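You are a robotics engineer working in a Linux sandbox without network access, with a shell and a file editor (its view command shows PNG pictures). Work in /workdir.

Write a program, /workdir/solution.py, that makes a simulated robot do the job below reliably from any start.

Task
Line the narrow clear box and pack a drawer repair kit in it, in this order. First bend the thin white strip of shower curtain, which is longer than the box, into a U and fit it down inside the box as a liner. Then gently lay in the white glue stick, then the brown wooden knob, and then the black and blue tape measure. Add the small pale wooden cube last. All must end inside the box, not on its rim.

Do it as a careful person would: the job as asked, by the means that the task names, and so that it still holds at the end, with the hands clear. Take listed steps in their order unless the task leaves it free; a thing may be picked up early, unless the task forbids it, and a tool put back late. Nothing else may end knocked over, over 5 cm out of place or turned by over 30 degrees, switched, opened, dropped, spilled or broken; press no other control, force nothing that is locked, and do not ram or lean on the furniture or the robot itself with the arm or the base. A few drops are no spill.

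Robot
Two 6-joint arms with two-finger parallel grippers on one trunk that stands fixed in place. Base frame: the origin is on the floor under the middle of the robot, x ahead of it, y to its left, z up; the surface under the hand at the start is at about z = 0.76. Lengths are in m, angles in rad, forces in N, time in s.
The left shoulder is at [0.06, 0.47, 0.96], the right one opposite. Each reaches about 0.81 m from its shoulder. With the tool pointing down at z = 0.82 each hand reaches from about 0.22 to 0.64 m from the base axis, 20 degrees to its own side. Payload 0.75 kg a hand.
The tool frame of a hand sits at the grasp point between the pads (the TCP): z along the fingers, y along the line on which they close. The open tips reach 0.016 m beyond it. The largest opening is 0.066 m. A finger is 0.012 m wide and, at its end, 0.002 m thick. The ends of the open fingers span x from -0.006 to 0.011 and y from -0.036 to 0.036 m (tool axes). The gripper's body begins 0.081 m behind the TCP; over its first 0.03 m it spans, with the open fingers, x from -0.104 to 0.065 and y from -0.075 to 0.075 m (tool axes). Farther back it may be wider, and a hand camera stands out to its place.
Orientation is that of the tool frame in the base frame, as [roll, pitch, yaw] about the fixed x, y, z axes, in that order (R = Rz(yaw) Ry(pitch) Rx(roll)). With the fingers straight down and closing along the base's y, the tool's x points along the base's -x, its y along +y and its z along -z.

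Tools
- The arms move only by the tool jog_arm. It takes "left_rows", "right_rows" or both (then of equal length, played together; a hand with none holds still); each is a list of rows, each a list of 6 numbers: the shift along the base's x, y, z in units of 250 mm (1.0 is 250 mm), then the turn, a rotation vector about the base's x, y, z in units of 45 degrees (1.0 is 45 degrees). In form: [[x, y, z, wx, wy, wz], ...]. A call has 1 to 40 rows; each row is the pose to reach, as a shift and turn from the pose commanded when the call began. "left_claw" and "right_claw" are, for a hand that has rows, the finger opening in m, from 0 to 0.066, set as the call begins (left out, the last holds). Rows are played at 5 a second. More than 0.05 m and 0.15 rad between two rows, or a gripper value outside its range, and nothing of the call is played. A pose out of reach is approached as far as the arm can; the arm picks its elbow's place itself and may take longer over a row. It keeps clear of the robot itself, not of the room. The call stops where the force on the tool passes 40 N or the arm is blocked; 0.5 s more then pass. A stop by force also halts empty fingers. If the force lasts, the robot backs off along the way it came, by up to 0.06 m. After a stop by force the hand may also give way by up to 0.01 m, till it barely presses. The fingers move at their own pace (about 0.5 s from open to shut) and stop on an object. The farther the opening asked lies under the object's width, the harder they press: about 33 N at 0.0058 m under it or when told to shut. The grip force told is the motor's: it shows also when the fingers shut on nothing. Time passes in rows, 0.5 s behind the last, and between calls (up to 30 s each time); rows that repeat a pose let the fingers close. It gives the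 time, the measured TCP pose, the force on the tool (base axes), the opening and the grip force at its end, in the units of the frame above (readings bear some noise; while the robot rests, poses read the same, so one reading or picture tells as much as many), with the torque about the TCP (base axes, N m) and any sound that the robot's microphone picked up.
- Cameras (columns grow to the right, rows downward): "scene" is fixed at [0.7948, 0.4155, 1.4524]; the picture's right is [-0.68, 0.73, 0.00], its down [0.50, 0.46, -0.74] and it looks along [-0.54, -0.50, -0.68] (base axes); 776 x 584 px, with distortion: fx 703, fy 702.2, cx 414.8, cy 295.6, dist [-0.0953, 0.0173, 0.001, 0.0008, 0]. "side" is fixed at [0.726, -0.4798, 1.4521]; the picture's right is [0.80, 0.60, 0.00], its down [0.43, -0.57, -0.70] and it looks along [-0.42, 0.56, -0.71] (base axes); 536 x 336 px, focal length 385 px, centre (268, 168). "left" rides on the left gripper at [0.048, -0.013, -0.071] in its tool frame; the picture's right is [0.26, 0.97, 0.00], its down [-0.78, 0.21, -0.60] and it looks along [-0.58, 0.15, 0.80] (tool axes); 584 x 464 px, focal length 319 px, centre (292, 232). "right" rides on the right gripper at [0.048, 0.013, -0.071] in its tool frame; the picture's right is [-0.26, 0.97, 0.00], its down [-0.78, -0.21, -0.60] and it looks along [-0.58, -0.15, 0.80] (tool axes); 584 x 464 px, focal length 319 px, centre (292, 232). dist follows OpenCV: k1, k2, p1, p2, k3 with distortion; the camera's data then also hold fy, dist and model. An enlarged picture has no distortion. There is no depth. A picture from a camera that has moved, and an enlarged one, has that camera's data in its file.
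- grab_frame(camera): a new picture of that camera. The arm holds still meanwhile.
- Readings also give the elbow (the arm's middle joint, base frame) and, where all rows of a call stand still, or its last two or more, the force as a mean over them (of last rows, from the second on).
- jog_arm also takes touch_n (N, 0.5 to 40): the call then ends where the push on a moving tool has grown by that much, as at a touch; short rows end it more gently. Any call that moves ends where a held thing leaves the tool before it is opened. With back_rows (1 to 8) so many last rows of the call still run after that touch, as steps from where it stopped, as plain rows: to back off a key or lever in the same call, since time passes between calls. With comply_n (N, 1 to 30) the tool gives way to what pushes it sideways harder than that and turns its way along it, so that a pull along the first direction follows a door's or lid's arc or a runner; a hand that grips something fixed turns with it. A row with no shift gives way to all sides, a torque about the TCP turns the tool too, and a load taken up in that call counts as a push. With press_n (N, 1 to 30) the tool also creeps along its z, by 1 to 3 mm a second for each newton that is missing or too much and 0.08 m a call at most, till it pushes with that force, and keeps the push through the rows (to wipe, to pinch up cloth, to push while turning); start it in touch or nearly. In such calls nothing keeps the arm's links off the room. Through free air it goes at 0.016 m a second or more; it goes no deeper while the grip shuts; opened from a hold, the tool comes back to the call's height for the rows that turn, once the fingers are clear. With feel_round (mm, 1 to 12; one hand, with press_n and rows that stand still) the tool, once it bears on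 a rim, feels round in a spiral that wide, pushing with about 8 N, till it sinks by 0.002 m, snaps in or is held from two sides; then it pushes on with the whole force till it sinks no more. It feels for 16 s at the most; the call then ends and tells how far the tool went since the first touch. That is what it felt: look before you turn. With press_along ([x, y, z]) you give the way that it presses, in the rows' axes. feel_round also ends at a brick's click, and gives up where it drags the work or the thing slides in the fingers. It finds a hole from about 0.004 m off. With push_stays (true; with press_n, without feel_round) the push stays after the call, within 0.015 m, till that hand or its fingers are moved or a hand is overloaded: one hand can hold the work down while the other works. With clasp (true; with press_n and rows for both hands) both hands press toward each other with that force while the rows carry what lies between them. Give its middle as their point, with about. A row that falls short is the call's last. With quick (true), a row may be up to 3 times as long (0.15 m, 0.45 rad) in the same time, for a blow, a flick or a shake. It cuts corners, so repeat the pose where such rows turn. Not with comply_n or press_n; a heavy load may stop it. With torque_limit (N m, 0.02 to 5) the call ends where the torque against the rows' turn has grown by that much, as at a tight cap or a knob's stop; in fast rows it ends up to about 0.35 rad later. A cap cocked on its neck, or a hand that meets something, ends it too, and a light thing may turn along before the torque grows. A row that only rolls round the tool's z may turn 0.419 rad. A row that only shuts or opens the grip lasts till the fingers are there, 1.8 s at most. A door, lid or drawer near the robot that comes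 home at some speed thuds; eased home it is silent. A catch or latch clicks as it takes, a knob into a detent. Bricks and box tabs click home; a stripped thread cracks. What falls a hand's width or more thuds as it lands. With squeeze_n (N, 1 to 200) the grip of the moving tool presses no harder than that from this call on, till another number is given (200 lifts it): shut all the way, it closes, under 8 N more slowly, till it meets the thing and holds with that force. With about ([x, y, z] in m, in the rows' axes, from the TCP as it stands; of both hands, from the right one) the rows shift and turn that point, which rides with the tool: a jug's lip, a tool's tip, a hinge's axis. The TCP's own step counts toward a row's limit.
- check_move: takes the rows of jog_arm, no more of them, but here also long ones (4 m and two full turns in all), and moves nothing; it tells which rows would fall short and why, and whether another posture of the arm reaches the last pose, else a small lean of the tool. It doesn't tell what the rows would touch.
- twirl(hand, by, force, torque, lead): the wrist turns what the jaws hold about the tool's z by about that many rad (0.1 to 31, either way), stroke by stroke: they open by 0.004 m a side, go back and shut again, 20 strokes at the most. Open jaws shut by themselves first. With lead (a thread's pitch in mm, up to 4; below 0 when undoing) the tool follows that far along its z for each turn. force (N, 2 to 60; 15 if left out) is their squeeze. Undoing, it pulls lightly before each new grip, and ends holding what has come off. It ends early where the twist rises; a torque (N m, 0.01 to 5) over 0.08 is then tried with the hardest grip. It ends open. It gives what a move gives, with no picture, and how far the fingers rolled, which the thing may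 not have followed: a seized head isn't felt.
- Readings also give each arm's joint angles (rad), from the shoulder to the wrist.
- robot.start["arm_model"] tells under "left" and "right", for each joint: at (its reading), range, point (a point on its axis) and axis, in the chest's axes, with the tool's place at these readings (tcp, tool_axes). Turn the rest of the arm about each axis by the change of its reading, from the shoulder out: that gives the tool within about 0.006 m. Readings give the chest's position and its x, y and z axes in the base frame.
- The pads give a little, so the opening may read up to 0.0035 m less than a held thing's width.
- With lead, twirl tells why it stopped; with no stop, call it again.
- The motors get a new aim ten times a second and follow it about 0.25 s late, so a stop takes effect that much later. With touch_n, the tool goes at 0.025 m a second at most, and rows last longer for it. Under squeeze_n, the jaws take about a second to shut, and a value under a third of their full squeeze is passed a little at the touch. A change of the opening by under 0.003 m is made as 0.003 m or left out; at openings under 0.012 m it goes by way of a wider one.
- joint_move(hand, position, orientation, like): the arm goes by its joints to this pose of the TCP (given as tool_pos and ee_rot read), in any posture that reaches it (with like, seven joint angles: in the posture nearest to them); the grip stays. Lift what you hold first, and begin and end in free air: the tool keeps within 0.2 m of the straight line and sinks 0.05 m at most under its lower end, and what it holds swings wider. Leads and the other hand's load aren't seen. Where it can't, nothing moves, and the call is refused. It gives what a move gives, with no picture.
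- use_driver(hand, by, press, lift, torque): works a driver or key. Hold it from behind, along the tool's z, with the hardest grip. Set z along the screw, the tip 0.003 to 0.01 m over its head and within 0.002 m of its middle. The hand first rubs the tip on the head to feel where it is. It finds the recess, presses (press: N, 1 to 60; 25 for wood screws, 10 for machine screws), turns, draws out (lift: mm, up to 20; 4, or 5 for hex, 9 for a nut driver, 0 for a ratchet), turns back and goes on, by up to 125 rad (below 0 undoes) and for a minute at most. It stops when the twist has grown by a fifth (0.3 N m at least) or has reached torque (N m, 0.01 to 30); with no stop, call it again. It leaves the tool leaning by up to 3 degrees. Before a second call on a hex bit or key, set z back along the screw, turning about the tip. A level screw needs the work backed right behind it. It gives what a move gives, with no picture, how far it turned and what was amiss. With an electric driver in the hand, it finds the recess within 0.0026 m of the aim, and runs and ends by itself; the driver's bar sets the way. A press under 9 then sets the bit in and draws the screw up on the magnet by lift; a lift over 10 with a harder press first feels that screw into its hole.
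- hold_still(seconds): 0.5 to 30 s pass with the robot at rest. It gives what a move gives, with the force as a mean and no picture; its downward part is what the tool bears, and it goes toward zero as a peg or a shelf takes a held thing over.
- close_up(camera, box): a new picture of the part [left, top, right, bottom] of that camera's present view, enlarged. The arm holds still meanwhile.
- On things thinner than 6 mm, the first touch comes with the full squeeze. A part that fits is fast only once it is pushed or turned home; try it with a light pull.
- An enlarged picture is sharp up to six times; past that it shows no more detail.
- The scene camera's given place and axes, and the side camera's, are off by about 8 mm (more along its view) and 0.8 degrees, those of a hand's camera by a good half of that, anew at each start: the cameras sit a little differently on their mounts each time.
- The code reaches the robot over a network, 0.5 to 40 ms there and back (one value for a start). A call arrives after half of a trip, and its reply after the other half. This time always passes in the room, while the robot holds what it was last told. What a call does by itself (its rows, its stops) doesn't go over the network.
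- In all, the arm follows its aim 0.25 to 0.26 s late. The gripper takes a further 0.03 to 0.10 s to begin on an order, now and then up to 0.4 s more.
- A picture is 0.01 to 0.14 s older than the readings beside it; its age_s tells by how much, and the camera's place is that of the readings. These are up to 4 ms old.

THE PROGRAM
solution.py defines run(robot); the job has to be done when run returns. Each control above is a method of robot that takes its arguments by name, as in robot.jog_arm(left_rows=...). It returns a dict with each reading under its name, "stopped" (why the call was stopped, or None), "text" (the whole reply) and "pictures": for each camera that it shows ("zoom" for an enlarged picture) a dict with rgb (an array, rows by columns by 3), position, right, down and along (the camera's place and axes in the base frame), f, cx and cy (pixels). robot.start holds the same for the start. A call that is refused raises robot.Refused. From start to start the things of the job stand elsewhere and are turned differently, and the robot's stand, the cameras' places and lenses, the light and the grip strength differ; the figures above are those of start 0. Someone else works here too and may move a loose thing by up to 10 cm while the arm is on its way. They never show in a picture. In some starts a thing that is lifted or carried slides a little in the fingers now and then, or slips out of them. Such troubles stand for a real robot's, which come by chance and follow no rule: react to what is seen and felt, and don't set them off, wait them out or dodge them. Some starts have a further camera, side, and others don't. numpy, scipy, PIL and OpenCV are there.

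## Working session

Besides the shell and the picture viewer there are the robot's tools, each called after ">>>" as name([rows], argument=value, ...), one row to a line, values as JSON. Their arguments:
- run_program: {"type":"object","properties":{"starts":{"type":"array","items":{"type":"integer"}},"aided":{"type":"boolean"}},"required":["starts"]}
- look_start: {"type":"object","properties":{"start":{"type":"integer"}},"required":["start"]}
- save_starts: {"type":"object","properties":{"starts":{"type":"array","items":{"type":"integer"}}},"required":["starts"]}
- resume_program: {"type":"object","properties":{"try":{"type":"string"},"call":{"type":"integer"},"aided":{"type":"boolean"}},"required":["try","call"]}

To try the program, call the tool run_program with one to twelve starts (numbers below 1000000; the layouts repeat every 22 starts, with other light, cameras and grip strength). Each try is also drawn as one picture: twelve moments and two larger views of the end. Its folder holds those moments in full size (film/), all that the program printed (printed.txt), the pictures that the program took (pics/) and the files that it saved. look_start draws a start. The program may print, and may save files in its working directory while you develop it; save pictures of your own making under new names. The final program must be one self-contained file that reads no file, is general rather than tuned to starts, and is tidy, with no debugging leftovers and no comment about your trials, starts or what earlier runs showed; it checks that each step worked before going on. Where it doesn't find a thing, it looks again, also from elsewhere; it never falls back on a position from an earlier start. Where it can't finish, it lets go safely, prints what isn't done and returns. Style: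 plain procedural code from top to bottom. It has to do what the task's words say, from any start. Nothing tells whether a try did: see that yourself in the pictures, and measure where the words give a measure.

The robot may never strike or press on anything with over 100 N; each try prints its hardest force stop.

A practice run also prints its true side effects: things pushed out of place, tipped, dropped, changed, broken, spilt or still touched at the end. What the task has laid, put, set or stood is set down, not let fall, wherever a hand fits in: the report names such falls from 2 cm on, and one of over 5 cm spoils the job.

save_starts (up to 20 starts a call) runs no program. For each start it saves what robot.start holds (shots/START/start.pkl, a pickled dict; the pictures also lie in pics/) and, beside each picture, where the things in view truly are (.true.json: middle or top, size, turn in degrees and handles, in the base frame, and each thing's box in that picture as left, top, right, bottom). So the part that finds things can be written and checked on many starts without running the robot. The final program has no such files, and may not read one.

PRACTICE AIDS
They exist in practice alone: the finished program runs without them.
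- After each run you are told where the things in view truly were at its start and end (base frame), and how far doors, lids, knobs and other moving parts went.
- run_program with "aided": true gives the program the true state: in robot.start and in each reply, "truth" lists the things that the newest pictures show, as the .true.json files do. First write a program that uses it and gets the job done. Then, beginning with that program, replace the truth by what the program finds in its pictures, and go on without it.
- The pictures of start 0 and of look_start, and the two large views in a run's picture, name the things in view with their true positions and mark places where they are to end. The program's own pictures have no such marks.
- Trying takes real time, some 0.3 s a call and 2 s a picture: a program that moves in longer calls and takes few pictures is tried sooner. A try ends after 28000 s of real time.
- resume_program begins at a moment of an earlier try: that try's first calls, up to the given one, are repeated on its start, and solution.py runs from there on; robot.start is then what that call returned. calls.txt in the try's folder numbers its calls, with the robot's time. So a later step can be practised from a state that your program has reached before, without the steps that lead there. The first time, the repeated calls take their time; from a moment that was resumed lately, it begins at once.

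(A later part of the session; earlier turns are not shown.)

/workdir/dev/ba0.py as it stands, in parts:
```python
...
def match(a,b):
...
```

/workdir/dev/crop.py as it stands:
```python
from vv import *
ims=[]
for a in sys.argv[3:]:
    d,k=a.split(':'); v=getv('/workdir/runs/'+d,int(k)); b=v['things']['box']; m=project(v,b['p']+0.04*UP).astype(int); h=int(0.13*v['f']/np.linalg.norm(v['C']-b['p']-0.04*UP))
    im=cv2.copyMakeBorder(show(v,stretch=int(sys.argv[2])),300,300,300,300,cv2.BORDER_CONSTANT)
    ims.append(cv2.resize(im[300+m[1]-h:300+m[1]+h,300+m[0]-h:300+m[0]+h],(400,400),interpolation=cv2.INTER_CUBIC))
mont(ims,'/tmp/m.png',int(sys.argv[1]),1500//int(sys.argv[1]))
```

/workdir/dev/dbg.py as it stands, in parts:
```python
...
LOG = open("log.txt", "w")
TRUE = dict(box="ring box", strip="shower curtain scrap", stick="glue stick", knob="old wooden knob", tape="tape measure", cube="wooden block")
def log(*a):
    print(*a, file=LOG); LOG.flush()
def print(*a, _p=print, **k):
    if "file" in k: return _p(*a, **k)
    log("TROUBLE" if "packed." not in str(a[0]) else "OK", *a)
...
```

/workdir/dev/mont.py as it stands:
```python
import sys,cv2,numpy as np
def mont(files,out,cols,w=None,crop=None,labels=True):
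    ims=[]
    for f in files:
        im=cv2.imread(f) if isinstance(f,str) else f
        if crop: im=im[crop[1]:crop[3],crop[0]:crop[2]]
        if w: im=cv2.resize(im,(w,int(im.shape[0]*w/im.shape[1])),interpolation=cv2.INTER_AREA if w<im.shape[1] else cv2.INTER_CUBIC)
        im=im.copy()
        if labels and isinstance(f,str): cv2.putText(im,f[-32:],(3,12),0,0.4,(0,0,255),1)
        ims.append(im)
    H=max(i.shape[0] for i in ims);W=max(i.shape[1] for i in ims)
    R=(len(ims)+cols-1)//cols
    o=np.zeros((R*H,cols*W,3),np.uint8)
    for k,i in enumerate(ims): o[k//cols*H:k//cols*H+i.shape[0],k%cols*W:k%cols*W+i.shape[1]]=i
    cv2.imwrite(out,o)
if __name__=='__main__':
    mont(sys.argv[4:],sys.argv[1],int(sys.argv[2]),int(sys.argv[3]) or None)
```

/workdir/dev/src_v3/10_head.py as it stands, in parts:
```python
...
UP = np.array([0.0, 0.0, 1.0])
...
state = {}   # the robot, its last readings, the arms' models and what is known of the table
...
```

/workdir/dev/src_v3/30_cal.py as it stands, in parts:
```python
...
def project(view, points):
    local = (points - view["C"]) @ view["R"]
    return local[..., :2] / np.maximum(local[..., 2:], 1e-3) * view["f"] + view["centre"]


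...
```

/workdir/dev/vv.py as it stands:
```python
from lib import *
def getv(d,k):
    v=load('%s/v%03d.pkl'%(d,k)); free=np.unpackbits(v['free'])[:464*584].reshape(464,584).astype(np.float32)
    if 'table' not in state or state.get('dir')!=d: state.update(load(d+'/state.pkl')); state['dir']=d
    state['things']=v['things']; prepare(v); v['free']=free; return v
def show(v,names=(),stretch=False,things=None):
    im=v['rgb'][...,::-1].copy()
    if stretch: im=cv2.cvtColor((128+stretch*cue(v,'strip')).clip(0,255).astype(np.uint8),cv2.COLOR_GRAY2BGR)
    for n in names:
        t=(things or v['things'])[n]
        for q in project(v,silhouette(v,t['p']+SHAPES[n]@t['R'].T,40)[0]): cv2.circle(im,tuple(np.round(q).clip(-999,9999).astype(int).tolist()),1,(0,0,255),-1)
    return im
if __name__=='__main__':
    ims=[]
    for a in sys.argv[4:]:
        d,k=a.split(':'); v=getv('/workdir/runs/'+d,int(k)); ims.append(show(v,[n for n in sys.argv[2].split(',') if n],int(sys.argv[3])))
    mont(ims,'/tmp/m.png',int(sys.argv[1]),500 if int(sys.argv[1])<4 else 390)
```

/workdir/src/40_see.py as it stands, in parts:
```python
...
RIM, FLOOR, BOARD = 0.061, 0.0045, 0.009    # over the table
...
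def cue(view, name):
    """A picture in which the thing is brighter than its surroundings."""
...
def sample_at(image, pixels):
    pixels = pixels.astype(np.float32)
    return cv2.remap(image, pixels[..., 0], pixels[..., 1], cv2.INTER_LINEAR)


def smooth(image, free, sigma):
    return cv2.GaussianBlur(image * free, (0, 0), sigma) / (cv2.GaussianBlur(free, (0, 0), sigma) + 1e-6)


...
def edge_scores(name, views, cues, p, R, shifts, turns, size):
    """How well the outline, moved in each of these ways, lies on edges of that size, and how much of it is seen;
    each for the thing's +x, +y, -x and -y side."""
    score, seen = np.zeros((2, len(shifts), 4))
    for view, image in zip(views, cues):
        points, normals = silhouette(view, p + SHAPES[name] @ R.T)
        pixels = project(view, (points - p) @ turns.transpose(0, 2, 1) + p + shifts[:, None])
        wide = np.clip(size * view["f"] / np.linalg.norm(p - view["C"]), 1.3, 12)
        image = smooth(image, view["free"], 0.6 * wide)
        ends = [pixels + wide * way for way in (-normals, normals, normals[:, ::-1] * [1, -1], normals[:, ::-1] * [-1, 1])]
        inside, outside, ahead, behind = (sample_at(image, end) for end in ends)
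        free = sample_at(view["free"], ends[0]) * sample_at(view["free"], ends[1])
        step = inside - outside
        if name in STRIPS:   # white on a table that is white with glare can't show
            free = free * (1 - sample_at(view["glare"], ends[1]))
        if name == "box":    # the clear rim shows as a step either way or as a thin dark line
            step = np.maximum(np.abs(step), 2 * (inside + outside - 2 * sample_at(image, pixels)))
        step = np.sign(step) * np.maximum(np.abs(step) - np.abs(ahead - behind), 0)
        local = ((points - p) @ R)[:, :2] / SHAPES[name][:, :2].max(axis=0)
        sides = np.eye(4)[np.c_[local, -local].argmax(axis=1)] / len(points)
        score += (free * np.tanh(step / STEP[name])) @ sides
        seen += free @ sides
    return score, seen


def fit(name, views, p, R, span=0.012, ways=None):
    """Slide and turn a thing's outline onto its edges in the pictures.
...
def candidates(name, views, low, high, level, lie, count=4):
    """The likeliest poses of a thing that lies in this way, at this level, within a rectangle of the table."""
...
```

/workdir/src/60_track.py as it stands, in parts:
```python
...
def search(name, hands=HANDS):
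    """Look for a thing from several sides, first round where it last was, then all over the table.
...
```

View /tmp/m.png

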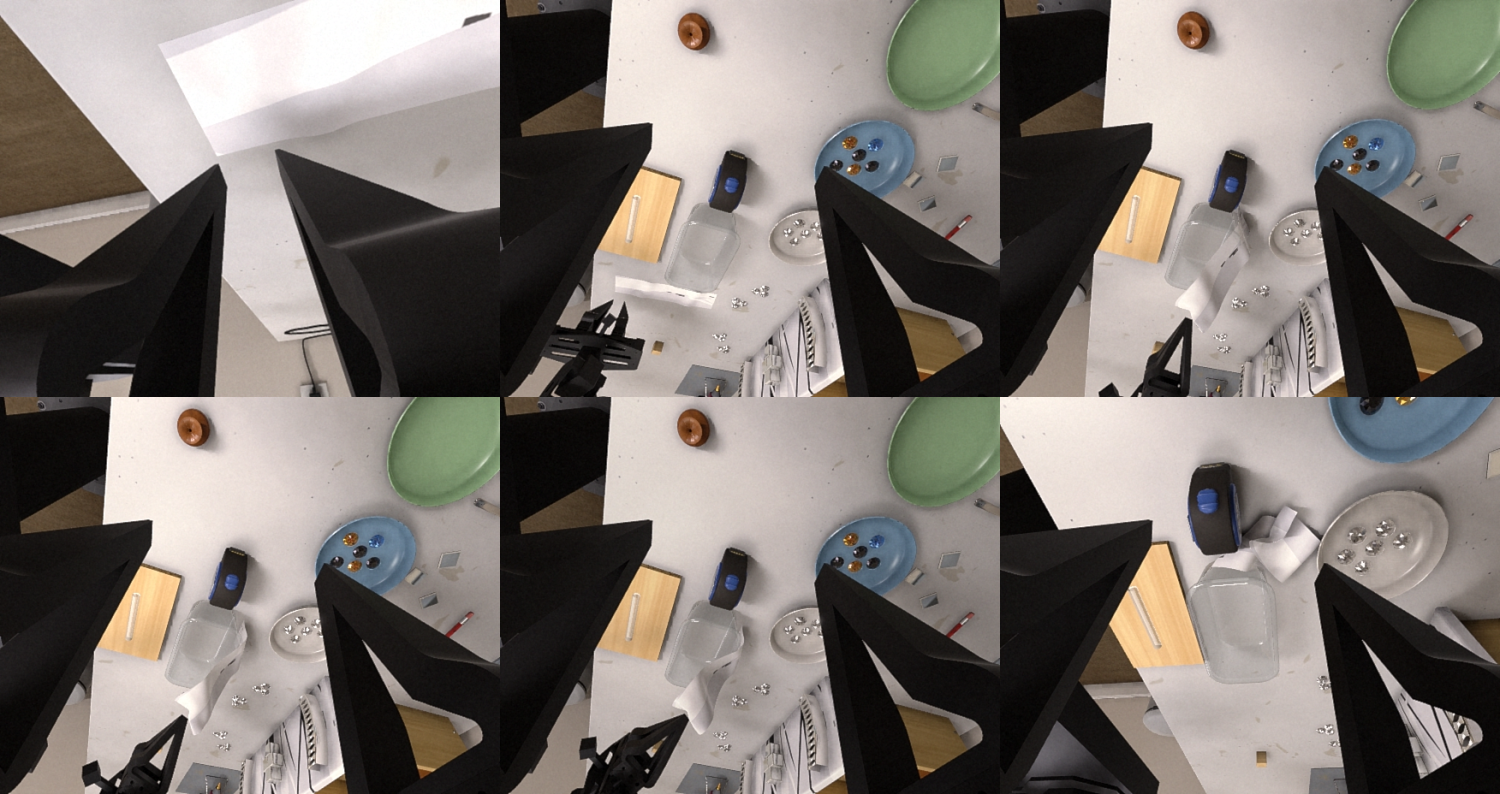

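```bash
cd /workdir && for s in 44 45 53; do echo == $s; sed -n '/LOWER/,/END/p' runs/032_start$s/log.txt | grep -E "look|find|fit box" | cut -c1-170 | head -12; done
```

```text
== 44
  look 10 r  box [0.4, 0.0, 0.79] y-90.0 t0 stick [0.383, 0.003, 0.77] y-180.0 t90
  look 11 l  box [0.4, 0.0, 0.79] y-90.0 t0 stick [0.383, 0.003, 0.77] y-180.0 t90
  fit box [10, 11] [ 0.3999 -0.0033  0.7598] y89.7 moved [0. 0. 0.] clear 0.94 seen 1.95
  fit box [10, 11] [ 0.3999 -0.0033  0.7598] y89.7 moved [0. 0. 0.] clear 0.94 seen 1.95
find stick 2 (array([ 0.3469, -0.0058,  0.7598]), np.float64(89.7), np.float64(0.64), np.float64(2.0))
  look 12 r  box [0.4, 0.0, 0.79] y-90.0 t0 stick [0.383, 0.003, 0.77] y-180.0 t90
  look 13 r  box [0.4, 0.0, 0.79] y-90.0 t0 stick [0.383, 0.003, 0.77] y-180.0 t90
  look 14 r  box [0.4, 0.0, 0.79] y-90.0 t0 stick [0.383, 0.003, 0.77] y-180.0 t90
find stick 3 None
find stick 3 (array([0.2049, 0.2768, 0.7598]), np.float64(118.2), np.float64(0.61), np.float64(1.0))
  look 15 l  box [0.4, 0.0, 0.79] y-90.0 t0 stick [0.383, 0.003, 0.77] y-180.0 t90
  look 16 l  box [0.4, 0.0, 0.79] y-90.0 t0 stick [0.383, 0.003, 0.77] y-180.0 t90
== 45
  look 11 r  box [0.4, 0.0, 0.79] y-90.0 t0 stick [0.384, 0.001, 0.77] y-179.0 t90
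  look 12 l  box [0.4, 0.0, 0.79] y-90.0 t0 stick [0.384, 0.001, 0.77] y-179.0 t90
  fit box [11, 12] [ 0.4008 -0.0047  0.7614] y89.4 moved [-0.2  0.   0. ] clear 0.95 seen 1.94
  fit box [11, 12] [ 0.4008 -0.0047  0.7614] y89.4 moved [-0.2  0.   0. ] clear 0.95 seen 1.95
find stick 2 (array([ 0.3464, -0.0066,  0.7614]), np.float64(89.8), np.float64(0.61), np.float64(2.0))
  look 13 r  box [0.4, 0.0, 0.79] y-90.0 t0 stick [0.384, 0.001, 0.77] y-179.0 t90
  look 14 r  box [0.4, 0.0, 0.79] y-90.0 t0 stick [0.384, 0.001, 0.77] y-179.0 t90
  look 15 r  box [0.4, 0.0, 0.79] y-90.0 t0 stick [0.384, 0.001, 0.77] y-179.0 t90
find stick 3 None
find stick 3 (array([0.2111, 0.3122, 0.7704]), np.float64(114.7), np.float64(0.59), np.float64(1.0))
  look 16 l  box [0.4, 0.0, 0.79] y-90.0 t0 stick [0.384, 0.001, 0.77] y-179.0 t90
  look 17 l  box [0.4, 0.0, 0.79] y-90.0 t0 stick [0.384, 0.001, 0.77] y-179.0 t90
== 53
  look 12 l  box [0.4, 0.05, 0.79] y-90.0 t0 stick [0.417, 0.054, 0.77] y-1.0 t90
  look 13 r  box [0.4, 0.05, 0.79] y-90.0 t0 stick [0.417, 0.054, 0.77] y-1.0 t90
  fit box [12, 13] [0.3934 0.0506 0.757 ] y90.0 moved [-0.8 -3.1  0. ] clear 0.84 seen 1.93
  fit box [12, 13] [0.3936 0.0505 0.757 ] y90.1 moved [-0.7 -3.2  0. ] clear 0.84 seen 1.93
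find stick 2 (array([0.3395, 0.0237, 0.757 ]), np.float64(90.7), np.float64(0.6), np.float64(2.0))
  look 14 l  box [0.4, 0.05, 0.79] y-90.0 t0 stick [0.417, 0.054, 0.77] y-1.0 t90
  look 15 l  box [0.4, 0.05, 0.79] y-90.0 t0 stick [0.417, 0.054, 0.77] y-1.0 t90
  look 16 l  box [0.4, 0.05, 0.79] y-90.0 t0 stick [0.417, 0.054, 0.77] y-1.0 t90
find stick 3 None
find stick 3 None
  look 17 l  box [0.4, 0.05, 0.79] y-90.0 t0 stick [0.417, 0.054, 0.77] y-1.0 t90
  look 18 l  box [0.4, 0.05, 0.79] y-90.0 t0 stick [0.417, 0.054, 0.77] y-1.0 t90
```

```bash
cd /workdir/dev; OMP_NUM_THREADS=1 python3 crop.py 4 0 032_start44:10 032_start44:11 032_start45:11 032_start45:12 032_start53:12 032_start53:13 032_start44:13 032_start45:14
```

```text
(no output)
```

View /tmp/m.png

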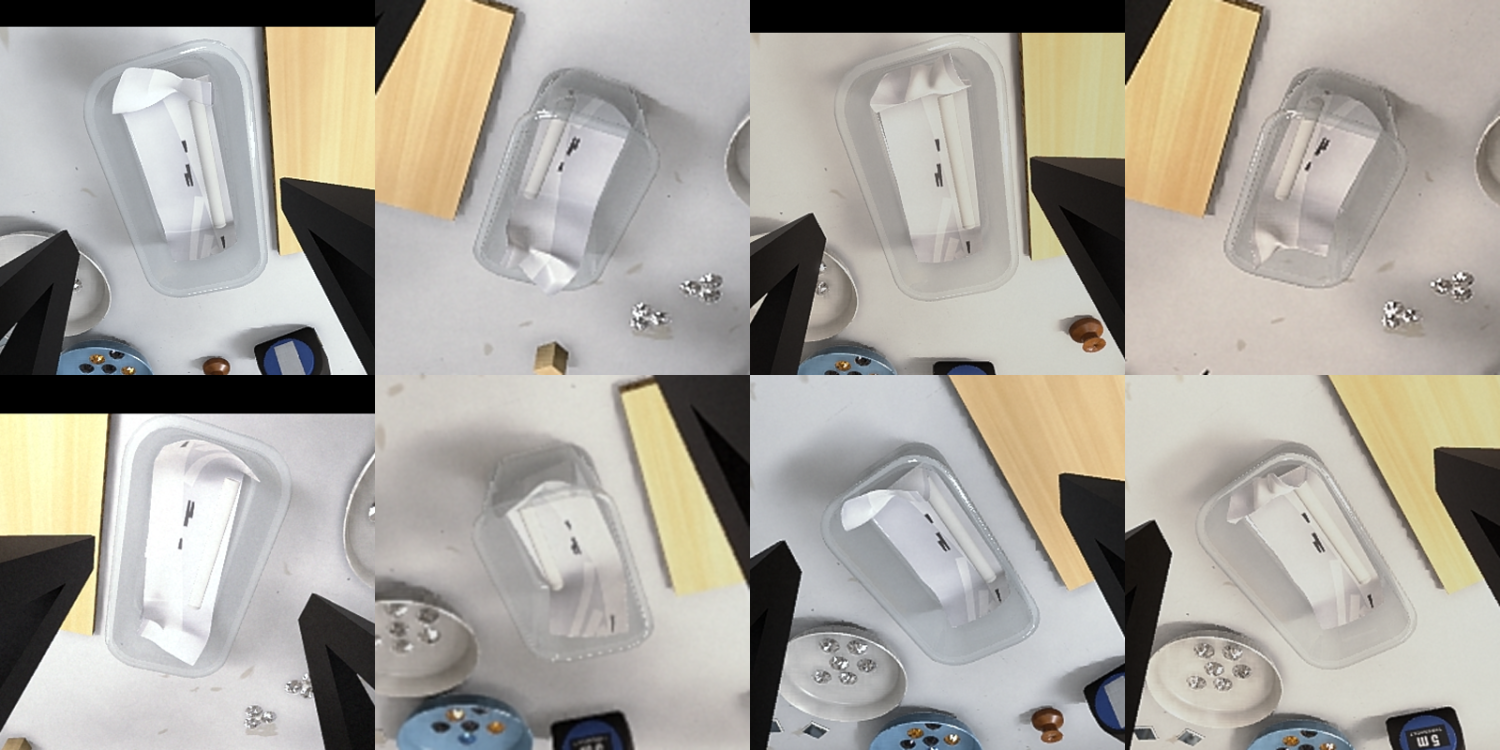

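```bash
cd /workdir/dev; cat lib.py | head -30; cat > t14.py <<'E'
from vv import *
from multiprocessing import Pool
def groups(d):
    G=[]
    for l in open(d+'/log.txt'):
        w=l.split()
        if not w: continue
        if w[0] in('SEARCH','INSPECT') and '->' not in l: G.append([])
        elif w[0]=='look' and G and G[-1] is not None: G[-1].append(int(w[1]))
        elif w[0] in('TAKE','PUT','PACK','PINCH_STRIP','PLAN_LINER') and G and G[-1] is not None: G.append(None)
    return [g[:4] for g in G if g and len(g)>1]
def one(d):
    out=[]
    for g in groups(d):
        V=[getv(d,k) for k in g]; T=next((v['truth']['glue stick'] for v in V if v['truth'] and 'glue stick' in v['truth']),None)
        if T is None or V[0]['cur'] not in('stick','strip'): continue
        c=np.array(T['centre']); where='board' if c[2]>0.772 else 'box' if c[2]>0.768 else 'table'
        F=[fit('stick',V,p,R) for lv in (0,BOARD) for p,R in candidates('stick',V,(0.2,-0.56),(0.6,0.46),state['table']+lv,np.eye(3))]
        for f in F:
            if f['clear']>0.4 and f['seen']>0.6:
                ok=np.linalg.norm(f['p'][:2]-c[:2])<0.025
                out.append('%s %s %s %s clear %.2f seen %.1f sides %s at %s'%('TRUE ' if ok else 'false',where,d[-11:],g[0],f['clear'],f['seen'],f['sides'].round(2),f['p'].round(3)))
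    return out
if __name__=='__main__':
    for o in sorted(sum(Pool(8).map(one,sorted(sum((glob.glob('/workdir/runs/'+a) for a in sys.argv[1:]),[]))),[])): print(o)
E
nproc; OMP_NUM_THREADS=1 python3 t14.py '032*' '029*' > /tmp/o.txt; wc -l /tmp/o.txt; grep TRUE /tmp/o.txt | awk 'NR%3==0' | head -50; grep false /tmp/o.txt | sort -k6 -r | head -40
```

```text
import glob, pickle, time, sys
for _f in sorted(glob.glob('/workdir/src/[0-9]*.py')): exec(compile(open(_f).read(), _f, 'exec'))
np.set_printoptions(suppress=True, linewidth=200, precision=4)
from mont import mont
def load(p): return pickle.load(open(p, 'rb'))
def rectify(v, origin, ex, ey, w, h, res=0.0002, grid=0.01):
    a = np.arange(-w, w, res); b = np.arange(-h, h, res)
    P = np.array(origin) + a[None, :, None] * np.array(ex) + b[:, None, None] * np.array(ey)
    uv = project(v, P).astype(np.float32)
    im = cv2.remap(v['rgb'], uv[..., 0], uv[..., 1], cv2.INTER_CUBIC)[..., ::-1].copy()
    if grid:
        for x in np.arange(-0.2, 0.2, grid):
            for y in np.arange(-0.2, 0.2, grid):
                if abs(x) < w and abs(y) < h:
                    cv2.circle(im, (int(round((x + w) / res)), int(round((y + h) / res))), 3 if abs(x) < 1e-6 or abs(y) < 1e-6 else 1, (0, 0, 255), -1)
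    return im
2
362 /tmp/o.txt
TRUE  board 029_start11 3 clear 0.61 seen 2.0 sides [0.46 0.49 0.33 0.89] at [ 0.274 -0.     0.772]
TRUE  board 029_start19 6 clear 0.65 seen 0.9 sides [0.57 0.85 0.41 0.48] at [ 0.277 -0.003  0.76 ]
TRUE  board 032_start47 8 clear 0.42 seen 3.0 sides [0.22 0.41 0.07 0.54] at [ 0.257 -0.028  0.76 ]
TRUE  board 032_start47 8 clear 0.62 seen 3.0 sides [0.35 0.76 0.03 0.68] at [ 0.258 -0.028  0.769]
TRUE  board 032_start47 8 clear 0.78 seen 3.0 sides [0.47 0.88 0.67 0.76] at [ 0.254 -0.014  0.769]
TRUE  board 032_start51 8 clear 0.59 seen 3.0 sides [0.4  0.65 0.3  0.62] at [ 0.261 -0.046  0.758]
TRUE  box 029_start17 10 clear 0.42 seen 2.0 sides [0.33 0.69 0.14 0.18] at [0.374 0.003 0.759]
TRUE  box 032_start45 11 clear 0.44 seen 2.0 sides [0.14 0.77 0.18 0.17] at [ 0.379 -0.005  0.761]
TRUE  box 032_start50 14 clear 0.41 seen 2.0 sides [0.15 0.54 0.23 0.34] at [0.386 0.006 0.768]
TRUE  box 032_start52 11 clear 0.61 seen 2.0 sides [0.19 0.67 0.33 0.61] at [ 0.382 -0.06   0.761]
false box 029_start15 16 clear 0.79 seen 1.0 sides [0.16 0.93 0.16 0.85] at [0.492 0.389 0.756]
false box 029_start15 16 clear 0.78 seen 1.0 sides [0.18 0.93 0.15 0.83] at [0.492 0.393 0.756]
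false box 029_start15 16 clear 0.77 seen 1.0 sides [0.18 0.93 0.15 0.82] at [0.488 0.371 0.765]
false box 029_start15 16 clear 0.77 seen 1.0 sides [0.17 0.93 0.18 0.8 ] at [0.488 0.375 0.765]
false board 029_start15 11 clear 0.76 seen 1.0 sides [0.2  0.93 0.23 0.75] at [0.49  0.396 0.756]
false board 029_start15 11 clear 0.74 seen 1.0 sides [0.3  0.92 0.09 0.74] at [0.49  0.378 0.756]
false board 029_start15 11 clear 0.74 seen 1.0 sides [0.24 0.93 0.38 0.66] at [0.487 0.386 0.765]
false board 029_start15 11 clear 0.74 seen 1.0 sides [0.21 0.93 0.24 0.73] at [0.487 0.377 0.765]
false board 029_start15 11 clear 0.74 seen 1.0 sides [0.2  0.93 0.16 0.73] at [0.487 0.375 0.765]
false board 029_start15 11 clear 0.73 seen 1.0 sides [0.23 0.93 0.32 0.64] at [0.49  0.41  0.756]
false box 029_start15 16 clear 0.69 seen 1.2 sides [0.17 0.93 0.19 0.68] at [0.487 0.364 0.765]
false board 029_start24 12 clear 0.69 seen 1.0 sides [0.73 0.79 0.57 0.54] at [0.387 0.45  0.767]
false board 032_start44 5 clear 0.68 seen 2.0 sides [0.16 0.95 0.16 0.57] at [ 0.348 -0.005  0.769]
false box 032_start44 10 clear 0.68 seen 2.0 sides [0.15 0.96 0.12 0.56] at [ 0.348 -0.008  0.769]
false box 029_start25 11 clear 0.68 seen 1.0 sides [0.01 0.93 0.31 0.53] at [0.338 0.287 0.76 ]
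false box 032_start47 14 clear 0.67 seen 1.0 sides [0.26 0.93 0.17 0.49] at [0.337 0.282 0.76 ]
false board 032_start44 5 clear 0.66 seen 2.0 sides [0.17 0.94 0.15 0.52] at [0.348 0.018 0.769]
false box 029_start15 16 clear 0.66 seen 1.1 sides [0.32 0.93 0.18 0.59] at [0.49  0.368 0.756]
false box 032_start47 14 clear 0.66 seen 1.0 sides [0.22 0.93 0.18 0.46] at [0.337 0.265 0.769]
false board 029_start25 6 clear 0.66 seen 0.9 sides [0.64 0.77 0.61 0.44] at [0.558 0.447 0.769]
false box 032_start44 10 clear 0.65 seen 2.0 sides [0.19 0.95 0.16 0.5 ] at [0.348 0.022 0.769]
false box 029_start17 10 clear 0.65 seen 2.0 sides [0.18 0.96 0.17 0.47] at [ 0.344 -0.001  0.768]
false box 032_start45 11 clear 0.65 seen 2.0 sides [0.16 0.96 0.13 0.49] at [ 0.348 -0.011  0.77 ]
false box 029_start15 16 clear 0.65 seen 1.2 sides [0.31 0.93 0.04 0.6 ] at [0.487 0.357 0.765]
false box 029_start25 11 clear 0.65 seen 1.0 sides [0.1  0.93 0.16 0.48] at [0.339 0.265 0.769]
false board 032_start44 5 clear 0.64 seen 2.0 sides [0.21 0.96 0.14 0.45] at [0.347 0.012 0.76 ]
false box 029_start23 10 clear 0.64 seen 2.0 sides [0.2  0.96 0.15 0.45] at [ 0.35  -0.008  0.771]
false box 032_start44 10 clear 0.64 seen 2.0 sides [0.19 0.96 0.15 0.46] at [ 0.347 -0.006  0.76 ]
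false box 029_start17 10 clear 0.64 seen 2.0 sides [0.18 0.96 0.18 0.46] at [0.344 0.002 0.768]
false board 032_start44 5 clear 0.64 seen 2.0 sides [0.17 0.96 0.13 0.46] at [ 0.347 -0.009  0.76 ]
false board 032_start44 5 clear 0.64 seen 2.0 sides [0.07 0.94 0.16 0.49] at [0.348 0.034 0.769]
false board 029_start19 6 clear 0.63 seen 2.0 sides [0.22 0.95 0.07 0.45] at [ 0.346 -0.008  0.769]
false box 029_start17 10 clear 0.63 seen 2.0 sides [0.2  0.96 0.15 0.44] at [ 0.343 -0.006  0.759]
false board 032_start44 5 clear 0.63 seen 2.0 sides [0.2  0.96 0.13 0.45] at [0.347 0.026 0.76 ]
false board 029_start22 6 clear 0.63 seen 2.0 sides [0.2  0.96 0.12 0.45] at [ 0.346 -0.008  0.769]
false board 029_start22 6 clear 0.63 seen 2.0 sides [0.2  0.96 0.12 0.45] at [ 0.346 -0.008  0.769]
false box 032_start44 10 clear 0.63 seen 2.0 sides [0.19 0.96 0.13 0.44] at [0.347 0.026 0.76 ]
false board 032_start50 5 clear 0.63 seen 2.0 sides [0.18 0.96 0.1  0.46] at [ 0.352 -0.003  0.768]
false board 032_start50 5 clear 0.63 seen 2.0 sides [0.17 0.95 0.16 0.44] at [0.352 0.012 0.768]
false board 029_start17 5 clear 0.63 seen 2.0 sides [0.16 0.96 0.12 0.44] at [ 0.343 -0.007  0.768]
```

```bash
cd /workdir/dev; cat > t15.py <<'E'
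from t14 import *
import re
src=open('/workdir/src/40_see.py').read()
def variant(k):
    s=src
    if k==1: s=s.replace('''        step = np.sign(step) * np.maximum(np.abs(step) - np.abs(ahead''','''        if name == "stick": step = np.maximum(step, 2 * (inside + outside - 2 * sample_at(image, pixels)))
        step = np.sign(step) * np.maximum(np.abs(step) - np.abs(ahead''')
    if k==2: s=s.replace('''        step = np.sign(step) * np.maximum(np.abs(step) - np.abs(ahead''','''        if name == "stick": step = np.maximum(step, 2 * (inside - sample_at(image, pixels)))
        step = np.sign(step) * np.maximum(np.abs(step) - np.abs(ahead''')
    g=dict(globals()); exec(s,g); return g
VAR=[variant(k) for k in range(3)]
def one(d):
    out=[]; G=[]
    for g in groups(d):
        V=[getv(d,k) for k in g]; T=next((v['truth']['glue stick'] for v in V if v['truth'] and 'glue stick' in v['truth']),None)
        if T is None or V[0]['cur'] not in('stick','strip') or len(g)<2 or V[0]['hand']==V[1]['hand']: continue
        G.append((g,V[:2],T))
    a=[x for x in G if x[2]['centre'][2]<0.772]; b=[x for x in G if x[1][0]['cur']=='strip']
    if not a or not b: return ''
    t=a[0][1][0]['things']['stick']; o=d[-11:]
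    for g in VAR:
        o+=' |'
        for V in (a[0][1],b[-1][1]):
            F=[g['fit']('stick',V,t['p'],t['R'],s) for s in (0.0025,0.012)]; f=max(F,key=lambda f:f['clear'])
            o+=' %.2f(%.2f %.2f)'%(f['clear'],f['sides'][1::2].min(),f['sides'][::2].max())
            if V is a[0][1]: o+=' e%2.0f'%(1e3*np.linalg.norm(((f['p']-V[0]['things']['box']['p'])-(np.array(a[0][2]['centre'])-V[0]['truth']['ring box']['centre']))[:2]))
    return o
for o in Pool(2).map(one,sorted(sum((glob.glob('/workdir/runs/'+a) for a in sys.argv[1:]),[]))): print(o)
E
OMP_NUM_THREADS=1 python3 t15.py '032*' '029*'
```

```text
029_start10 | 0.28(-0.01 0.29) e 2 0.39(-0.00 0.18) | 0.51(0.35 0.49) e15 0.41(0.02 0.24) | 0.36(-0.04 0.31) e10 0.40(0.00 0.23)
029_start11 | 0.39(0.03 0.20) e 7 0.45(0.04 0.26) | 0.42(0.05 0.30) e 6 0.47(0.05 0.50) | 0.42(0.04 0.31) e 7 0.47(0.05 0.35)
029_start13 | 0.41(0.04 0.36) e 3 0.38(0.04 0.22) | 0.45(0.03 0.41) e 3 0.42(0.04 0.23) | 0.45(0.04 0.42) e 3 0.42(0.04 0.25)
029_start15 | 0.44(0.28 0.41) e15 0.42(0.04 0.29) | 0.58(0.42 0.17) e12 0.43(0.04 0.29) | 0.59(0.46 0.46) e14 0.44(0.04 0.29)
029_start16 | 0.36(0.24 0.13) e16 0.35(0.00 0.29) | 0.48(0.23 0.46) e 1 0.37(0.01 0.21) | 0.41(0.24 0.18) e14 0.37(-0.00 0.32)
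029_start17 | 0.40(0.32 0.31) e 7 0.29(0.00 0.19) | 0.49(0.27 0.33) e 2 0.31(0.02 0.22) | 0.43(0.23 0.39) e 6 0.32(0.02 0.25)
029_start18 | 0.41(0.41 0.12) e 7 0.27(-0.00 0.32) | 0.55(0.51 0.21) e 7 0.31(0.02 0.30) | 0.50(0.43 0.15) e 6 0.33(0.01 0.30)
029_start19 | 0.36(0.03 0.29) e17 0.33(-0.00 0.14) | 0.40(0.03 0.35) e 4 0.37(0.03 0.22) | 0.38(0.00 0.41) e16 0.37(0.01 0.16)
029_start22 | 0.32(0.04 0.21) e 5 0.31(-0.00 0.14) | 0.79(0.83 0.58) e 4 0.35(0.02 0.22) | 0.53(0.49 0.39) e 4 0.35(0.01 0.20)
029_start23 | 0.35(0.13 0.18) e 5 0.32(-0.00 0.13) | 0.73(0.78 0.38) e 3 0.36(0.02 0.16) | 0.50(0.46 0.42) e 3 0.36(0.00 0.16)
029_start24 | 0.32(-0.16 0.07) e 7 0.40(0.03 0.32) | 0.50(0.41 0.21) e13 0.45(0.03 0.38) | 0.39(-0.04 0.38) e 9 0.45(0.03 0.36)
029_start25 | 0.29(-0.10 0.27) e 8 0.36(0.00 0.21) | 0.39(0.40 0.21) e12 0.36(0.01 0.19) | 0.34(0.28 0.10) e12 0.38(0.00 0.25)
032_start44 | 0.57(0.51 0.24) e 8 0.37(0.01 0.28) | 0.58(0.53 0.26) e 6 0.41(0.04 0.32) | 0.59(0.52 0.28) e 8 0.41(0.03 0.34)
032_start45 | 0.46(0.24 0.30) e 7 0.35(-0.00 0.30) | 0.62(0.40 0.47) e 1 0.38(0.01 0.34) | 0.47(0.24 0.29) e 6 0.38(0.00 0.40)
032_start46 | 0.52(0.55 0.20) e11 0.39(0.03 0.26) | 0.65(0.66 0.28) e11 0.42(0.04 0.41) | 0.63(0.66 0.26) e12 0.42(0.04 0.29)
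032_start47 | 0.36(0.31 0.27) e10 0.39(0.00 0.22) | 0.48(0.29 0.34) e10 0.41(0.01 0.35) | 0.46(0.38 0.34) e10 0.41(0.01 0.35)

032_start49 | 0.35(-0.06 0.26) e 7 0.36(0.01 0.18) | 0.58(0.43 0.35) e10 0.40(0.01 0.24) | 0.42(0.04 0.33) e 7 0.38(0.01 0.34)
032_start50 | 0.41(0.31 0.22) e 4 0.36(-0.01 0.20) | 0.45(0.36 0.36) e 4 0.40(0.02 0.21) | 0.42(0.34 0.26) e 3 0.38(0.00 0.25)
032_start51 | 0.45(0.43 0.25) e 6 0.35(0.00 0.10) | 0.57(0.58 0.45) e 3 0.36(0.02 0.10) | 0.52(0.51 0.40) e 3 0.36(0.01 0.09)
032_start52 | 0.59(0.59 0.16) e 4 0.33(-0.02 0.29) | 0.64(0.66 0.21) e 4 0.39(0.03 0.40) | 0.63(0.63 0.31) e 5 0.37(-0.00 0.41)
032_start53 | 0.36(-0.09 0.51) e 5 0.42(0.02 0.36) | 0.47(0.08 0.59) e 6 0.43(0.03 0.37) | 0.43(0.02 0.59) e 5 0.44(0.03 0.34)
032_start54 | 0.37(0.33 0.46) e18 0.37(-0.01 0.23) | 0.63(0.59 0.55) e19 0.40(0.02 0.25) | 0.57(0.53 0.49) e20 0.39(0.01 0.21)
032_start55 | 0.31(-0.14 0.27) e 5 0.39(0.05 0.18) | 0.36(-0.05 0.29) e 5 0.43(0.06 0.35) | 0.32(-0.13 0.31) e 5 0.43(0.06 0.32)
```

```bash
cd /workdir/dev; cat > t15.py <<'E'
from t14 import *
def trace(view, start, end, across, halves, step, sigma):
    offset, drift = (grid.reshape(-1, 1, 1) for grid in np.meshgrid(np.arange(-0.025, 0.0251, 0.0007), np.arange(-0.014, 0.0141, 0.001)))
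    t = np.linspace(-1, 1, 20)[:, None]
    path = (start + end) / 2 + offset * across + t * ((end - start) / 2 + drift * across)
    image = smooth(cue(view, "strip"), view["free"], sigma)
    inside, outside = (np.array([sample_at(image, project(view, path + side * half * across)) for side in (-1, 1)]) for half in halves)
    scores = np.tanh((inside - outside) / step).mean(axis=2).min(axis=0)
    return offset.flat[scores.argmax()], scores.max()
def one(d):
    out=[]; G=[]
    for g in groups(d):
        V=[getv(d,k) for k in g]; T=next((v['truth']['glue stick'] for v in V if v['truth'] and 'glue stick' in v['truth']),None)
        if T is None or V[0]['cur'] not in('stick','strip') or len(g)<2 or V[0]['hand']==V[1]['hand']: continue
        G.append((g,V[:2],T))
    a=[x for x in G if x[2]['centre'][2]<0.772]; b=[x for x in G if x[1][0]['cur']=='strip']
    if not a or not b: return ''
    box=a[0][1][0]['things']['box']; o=d[-11:]; tb=a[0][1][0]['truth']['ring box']; ya=np.radians(tb['yaw']); ac=np.array([-np.sin(ya),np.cos(ya),0]); ac*=np.sign(ac@box['R'][:,1])
    o+=' true %3.0f'%(1e3*(np.array(a[0][2]['centre'])-tb['centre'])@ac)
    for par in (((0.002,0.0056),0.05,0.7),((0.003,0.0058),0.03,0.6),((0.0,0.0056),0.05,1.0)):
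        o+=' |'
        for V in (a[0][1],b[-1][1]):
            box=V[0]['things']['box']; m=box['p']+(FLOOR+0.0055)*UP
            f=trace(V[0],m-0.035*box['R'][:,0],m+0.035*box['R'][:,0],box['R'][:,1],*par)
            o+=' %.2f@%3.0f'%(f[1],1e3*f[0])
    return o
for o in Pool(2).map(one,sorted(sum((glob.glob('/workdir/runs/'+a) for a in sys.argv[1:]),[]))): print(o)
E
OMP_NUM_THREADS=1 python3 t15.py '032*' '029*'
```

```text
029_start10 true -18 | 0.31@-17 0.29@ 11 | 0.50@-18 0.38@ 12 | 0.42@ 11 0.38@ 11
029_start11 true -19 | 0.20@ 22 0.27@ 25 | 0.18@ 22 0.36@ 24 | 0.20@ 21 0.34@ 24
029_start13 true -19 | 0.22@ 23 0.20@-12 | 0.31@-18 0.23@ 17 | 0.24@ 23 0.22@ 23
029_start15 true -17 | 0.49@-17 0.29@  6 | 0.69@-17 0.29@ 24 | 0.53@-15 0.33@  9
029_start16 true -17 | 0.75@-25 0.27@ 17 | 0.47@-16 0.26@ 18 | 0.89@-25 0.31@ 16
029_start17 true  17 | 0.69@ 17 0.18@ 16 | 0.87@ 17 0.16@ 16 | 0.62@ 20 0.20@ 15
029_start18 true  21 | 0.49@ 25 0.25@  7 | 0.53@ 25 0.34@  7 | 0.57@ 25 0.32@  8
029_start19 true  18 | 0.27@ 23 0.27@  9 | 0.30@ 24 0.30@  9 | 0.29@ 23 0.36@ 11
029_start22 true  20 | 1.00@ 23 0.20@  9 | 1.00@ 23 0.25@  9 | 1.00@ 23 0.25@ 11
029_start23 true  21 | 0.99@ 23 0.17@  9 | 1.00@ 23 0.25@  8 | 0.99@ 23 0.21@  9
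029_start24 true -18 | 0.37@-19 0.32@  8 | 0.51@-19 0.32@ 23 | 0.24@-12 0.39@  9
029_start25 true -17 | 0.16@ 16 0.26@  7 | 0.17@ 16 0.32@  8 | 0.19@ 16 0.36@  9
032_start44 true  17 | 0.90@ 17 0.32@  6 | 0.95@ 21 0.40@  6 | 0.89@ 20 0.47@  8
032_start45 true  16 | 0.65@ 16 0.22@  9 | 0.77@ 17 0.29@  9 | 0.58@ 20 0.35@  9
032_start46 true -17 | 0.64@-25 0.28@  7 | 0.53@-16 0.25@  5 | 0.76@-25 0.41@  7
032_start47 true -17 | 0.59@-25 0.14@ 14 | 0.28@ 14 0.14@ 13 | 0.68@-25 0.17@  8

032_start49 true -17 | 0.57@-17 0.26@  9 | 0.77@-17 0.33@  9 | 0.56@-15 0.37@ 10
032_start50 true  17 | 0.49@  7 0.44@  9 | 0.53@ 23 0.48@  8 | 0.54@  7 0.62@  8
032_start51 true  20 | 0.60@ 25 0.33@  8 | 0.82@ 25 0.37@  9 | 0.57@ 24 0.47@  9
032_start52 true  21 | 0.92@ 22 0.35@ 11 | 0.96@ 24 0.44@ 11 | 0.96@ 23 0.46@ 11
032_start53 true -17 | 0.35@-25 0.21@  7 | 0.24@-16 0.25@ 25 | 0.57@-25 0.29@ 25
032_start54 true -17 | 0.37@-17 0.34@ 11 | 0.56@-17 0.41@ 10 | 0.40@ 10 0.38@ 11
032_start55 true -15 | 0.92@-24 0.31@-22 | 0.70@-15 0.43@-22 | 0.96@-25 0.39@ 23
```

```bash
cd /workdir/dev; python3 - <<'E'
import re
R=[]
for l in open('/tmp/o.txt'):
    s=[float(x) for x in re.search(r'sides \[(.*?)\]',l).group(1).split()]; seen=float(re.search(r'seen (\S+)',l).group(1))
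    if seen>1.2: R.append((min(s),l.strip()))
R.sort(reverse=True)
for r in R[:22]: print(r[1])
E
cat t8.py; ls -d ../runs/0[12]*/survey.pkl | wc -l
```

```text
TRUE  board 032_start47 8 clear 0.78 seen 3.0 sides [0.47 0.88 0.67 0.76] at [ 0.254 -0.014  0.769]
TRUE  board 032_start47 8 clear 0.78 seen 3.0 sides [0.46 0.88 0.65 0.76] at [ 0.254 -0.014  0.769]
TRUE  board 032_start47 8 clear 0.78 seen 3.0 sides [0.45 0.88 0.67 0.76] at [ 0.254 -0.014  0.769]
TRUE  board 032_start47 8 clear 0.55 seen 3.0 sides [0.43 0.52 0.4  0.62] at [ 0.252 -0.012  0.76 ]
TRUE  board 032_start47 8 clear 0.55 seen 3.0 sides [0.43 0.52 0.4  0.62] at [ 0.252 -0.012  0.76 ]
TRUE  board 029_start11 3 clear 0.61 seen 2.0 sides [0.46 0.49 0.33 0.89] at [ 0.274 -0.     0.772]
TRUE  board 032_start50 8 clear 0.46 seen 3.0 sides [0.39 0.48 0.32 0.48] at [ 0.266 -0.042  0.759]
TRUE  board 032_start51 8 clear 0.59 seen 3.0 sides [0.4  0.65 0.3  0.62] at [ 0.261 -0.046  0.758]
TRUE  board 029_start11 3 clear 0.56 seen 2.0 sides [0.26 0.42 0.41 0.88] at [0.266 0.017 0.763]
TRUE  board 029_start19 6 clear 0.65 seen 1.6 sides [0.53 0.8  0.25 0.6 ] at [ 0.276 -0.003  0.76 ]
TRUE  board 029_start15 3 clear 0.52 seen 2.4 sides [0.24 0.35 0.38 0.85] at [0.271 0.01  0.765]
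false box 032_start53 14 clear 0.43 seen 3.2 sides [0.21 0.5  0.27 0.43] at [0.348 0.046 0.766]
TRUE  board 029_start11 3 clear 0.56 seen 2.0 sides [0.46 0.42 0.21 0.87] at [0.267 0.008 0.763]
false board 029_start15 3 clear 0.47 seen 2.0 sides [0.2  0.6  0.39 0.4 ] at [0.488 0.372 0.765]
TRUE  board 029_start24 3 clear 0.59 seen 2.0 sides [0.2  0.5  0.45 0.88] at [0.272 0.01  0.767]
TRUE  box 032_start52 11 clear 0.61 seen 2.0 sides [0.19 0.69 0.32 0.59] at [ 0.382 -0.06   0.761]
TRUE  box 032_start52 11 clear 0.61 seen 2.0 sides [0.19 0.67 0.33 0.61] at [ 0.382 -0.06   0.761]
TRUE  box 032_start44 10 clear 0.60 seen 2.0 sides [0.35 0.74 0.19 0.53] at [ 0.378 -0.004  0.76 ]
false box 029_start17 10 clear 0.64 seen 2.0 sides [0.18 0.96 0.18 0.46] at [0.344 0.002 0.768]
false box 032_start45 11 clear 0.61 seen 2.0 sides [0.17 0.96 0.17 0.38] at [ 0.346 -0.003  0.761]
false box 029_start17 10 clear 0.65 seen 2.0 sides [0.18 0.96 0.17 0.47] at [ 0.344 -0.001  0.768]
false box 032_start44 10 clear 0.65 seen 2.0 sides [0.19 0.95 0.16 0.5 ] at [0.348 0.022 0.769]
from t2 import *
for d in sorted(glob.glob('/workdir/runs/'+sys.argv[1]))[int(sys.argv[2])::2]:
    views=setup(d); s,T=truth_of('start%d'%(int(d.split('start')[1])%22)); o='%3d'%int(d.split('start')[1]); t0=time.time(); state['things']={}; state['packed']=[]
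    for n in NAMES:
        f=find(n,views); t=T[NAMES[n]]
        if f: note(n,f); o+='|%s %.0f z%.0f %s%.2f'%(n[:3],np.linalg.norm(f['p'][:2]-t['centre'][:2])*1e3,(f['p'][2]-state['table'])*1e3,'FALLEN ' if f['R'][2,2]<.9 else '',f['clear'])
        else: o+=' | %s NONE'%n
    f=find('folded strip',views); g=find('folded strip',without(views,{'strip':state['things']['strip']}))
    print(o,'t%.0f'%(time.time()-t0),plan_liner('strip',[]),'%.2f'%f['clear'] if f else None,g and (g['p'].round(2),g['sides'].round(2)),flush=True)
68
```

```bash
cd /workdir/dev; for f in e5 e6 e7 e8 e9 e10 e11 e12 e13 e14 e15 e16 e17 e18 e19 e20; do echo "--- $f: $(wc -l < $f.py)"; grep -nE "S ?%|VAR|variant|opening|claw=0\.0[2-6]" $f.py | head -5 | cut -c1-220; done; cat e20.py; ls ../runs | sed 's/_.*//' | uniq -c | tr '\n' ';'
```

```text
--- e5: 12
--- e6: 27
--- e7: 27
--- e8: 11
--- e9: 53
9:    tipmove(h, P(0.3, -0.05, 0.16), R, claw=0.03)
27:    tipmove(h, s + 0.12 * UP, R, claw=0.045)
41:    tipmove(h, s + 0.12 * UP, R, claw=0.055)
--- e10: 28
--- e11: 20
5:    for k, (end, width, margin) in enumerate(VARIANTS):
20:VARIANTS = [(-1, 0.024, 0.028), (1, 0.022, 0.014)]; PRESS = 0.005
--- e12: 26
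--- e13: 24
--- e14: 6
--- e15: 51
4:def trial(hand, end, flip, lean, opening, margin, mode, amount):
10:    p, R = at_tips(tip + along * (margin + opening / 2) + 0.005 * abs(np.sin(lean)) * UP, R)
11:    if strain(hand, p, R) == np.inf or clearance(p + hand_points(opening) @ R.T, state["things"]) < 0.001: return
12:    travel(hand, p, R, claw=opening)
21:        grip(hand, opening, rows=6, press_n=amount, press_along=[0, 0, -1])
--- e16: 19
--- e17: 12
--- e18: 20
8:        DRAPE[:] = arc(r); log("VARIANT", r)
--- e19: 37
17:        DRAPE[:] = path; log("VARIANT")
--- e20: 33
13:    V = S % 3 if S is not None else int(robot.start["left_tool_pos"][0] * 1e4) % 3
14:    log("VARIANT", V)

import re
S = int(re.findall(r"start(\d+)", os.getcwd() + " " + os.path.realpath("log.txt"))[-1]) if "start" in os.getcwd() else None
def main(robot):
    global DRAPE, PINCH, pinch_pose, plan_liner, drape
    state.update(robot=robot, reply=robot.start, things={}, packed=[], held=None)
    log("cwd", os.getcwd())
    for hand in HANDS: state[hand] = make_arm(robot.start, hand)
    views = survey(); calibrate(views); views = [prepare(view) for view in views]
    for name in SHAPES:
        found = find(name, views)
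        if found: note(name, found)
    V = S % 3 if S is not None else int(robot.start["left_tool_pos"][0] * 1e4) % 3
    log("VARIANT", V)
    if V == 0:
        DRAPE[-1] = (-0.056, 0.057, 0.09)
    if V == 1:
        PINCH = 0.018
        def pinch_pose(end, flip, lean):
            strip = state["things"]["strip"]
            along = end * strip["R"][:, 0]
            R = tool_axes(np.arctan2(along[1], along[0]) + flip * np.pi / 2, lean)
            return at_tips(strip["p"] - along * (0.099 - PINCH / 2) + 0.005 * abs(np.sin(lean)) * UP, R)
        DRAPE[:] = [(a, h + 0.008, t) for a, h, t in DRAPE[:-1]] + [(-0.058, 0.061, 0.09)]
    if V == 2:
        DRAPE[-1] = (-0.060, 0.054, 0.09)
        plan_liner = lambda: ("right", 1, -1, 0.35)
        d0 = drape
        drape = lambda hand, flip, lean: d0(hand, 1, lean)
    line_box()
    CUR[0] = "after"
    robot.hold_still(seconds=15); look("right")
_run = main
      1 003;      1 004;      3 005;      3 006;      3 007;      1 008;      1 009;      1 010;      1 011;      2 012;      1 013;      1 014;      1 015;      1 016;      8 017;      1 018;      6 019;      1 020;      1 021;      1 022;      6 023;      6 024;      8 025;      7 026;      6 027;      8 028;     12 029;     12 030;      8 031;     12 032;
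```

```bash
cd /workdir; python3 - <<'E'
import glob,re
for d in sorted(glob.glob('runs/02[5-9]*')+glob.glob('runs/03*')):
    try: L=open(d+'/log.txt').read().split('\n')
    except: continue
    out=[];on=False;cur=[]
    for l in L:
        if l.startswith(('PINCH_STRIP ','PINCH ')) and '->' not in l: 
            cur=[]; out.append(cur); on=False
        if out and re.match(r'  grip . 0.0000',l) and not cur: on=True
        if on:
            m=re.search(r'gap (\S+)',l)
            if m and re.match(r'  (move|grip)',l):
                g=float(m.group(1))
                if g<0.01:
                    if not cur or cur[-1][0]!=g: cur.append([g,1])
                    else: cur[-1][1]+=1
                elif 'grip' in l: on=False
    print(d[5:].replace('start',''),' | '.join(' '.join('%d(%d)'%(round(g*1e4),n) for g,n in c) for c in out))
E
```

```text
025_10 0(2) |  | 16(10)
025_12 15(10)
025_14 24(1) 9(2) 6(1)
025_16 0(2) | 0(2) |  | 
025_2 0(2) | 0(2) | 9(1) 0(1) | 14(1) 9(9)
025_20  |  |  | 
025_4 0(2) | 0(2) | 0(2) | 12(2) 9(1) 6(1)
025_8 20(1) 16(9)
026_10 14(3) 13(34)
026_14 15(3) 12(84)
026_16 14(18)
026_2 0(2) |  |  | 
026_20 12(24)
026_4 18(1) 15(43)
026_8 20(1) 16(14) 0(1)
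027_10 16(25) 14(7) 16(15)
027_14 12(42)
027_16 22(1) 17(22)
027_3 28(1) 16(2) 14(40)
027_4 24(1) 15(42)
027_8 27(1) 16(42)
028_10 18(1) 16(20)
028_11 23(1) 16(16)
028_12 0(2) | 15(10)
028_16 17(64)
028_20 18(5) 15(1) 18(2) 15(2)
028_6 18(28)
028_7 19(1) 15(9)
028_8 23(1) 16(34)
029_10 22(1) 16(9)
029_11 0(3) | 16(1) 14(16)
029_13 18(1) 14(23)
029_15 10(1) 0(2) | 17(10)
029_16 26(1) 14(16)
029_17 15(3) 14(7)
029_18 14(15) 11(2)
029_19 23(1) 16(16)
029_22 30(1) 11(16)
029_23 23(1) 18(9)
029_24 0(3) | 20(1) 17(16)
029_25 26(1) 13(2) 4(14)
030_13 14(52)
030_17 
030_19 16(3) 14(7)
030_22 26(1) 15(9)
030_26 14(1) 0(2) | 22(1) 17(23)
030_27 15(3) 8(2)
030_28 33(1) 15(9)
030_29 21(1) 17(14) 16(2)
030_30 22(1) 16(16)
030_33 7(1) 4(2) 0(2) |  |  |  | 
030_35 17(1) 14(9)
030_36 23(1) 0(2) | 17(17)
031_36 30(1) 17(2) 0(2) |  |  | 13(7) | 56(1) 59(6)
031_37 21(1) 17(2) 0(2) |  | 
031_38 14(1) 0(1) | 14(3) 0(2) |  | 0(2) |  | 0(2) |  | 0(2)
031_39 20(1) 16(2) 0(2) | 
031_40 17(3) 0(2) | 10(3) 2(1)
031_41 25(1) 18(2) 15(4) 92(1) 0(2)
031_43 22(1) 11(2) 0(2) | 0(2) | 0(2)
031_44 20(1) 18(2) 0(2) | 0(2) |  |  |  | 
032_44 22(1) 18(2) 15(7)
032_45 20(1) 18(16)
032_46 14(3) 13(7)
032_47 25(1) 14(9)
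032_48 14(1) 12(2) 6(22) 0(1)
032_49 26(1) 13(9)
032_50 25(1) 17(9)
032_51 23(1) 15(9)
032_52 20(1) 16(16)
032_53 17(3) 14(21)
032_54 13(10)
032_55 19(1) 16(9)
```

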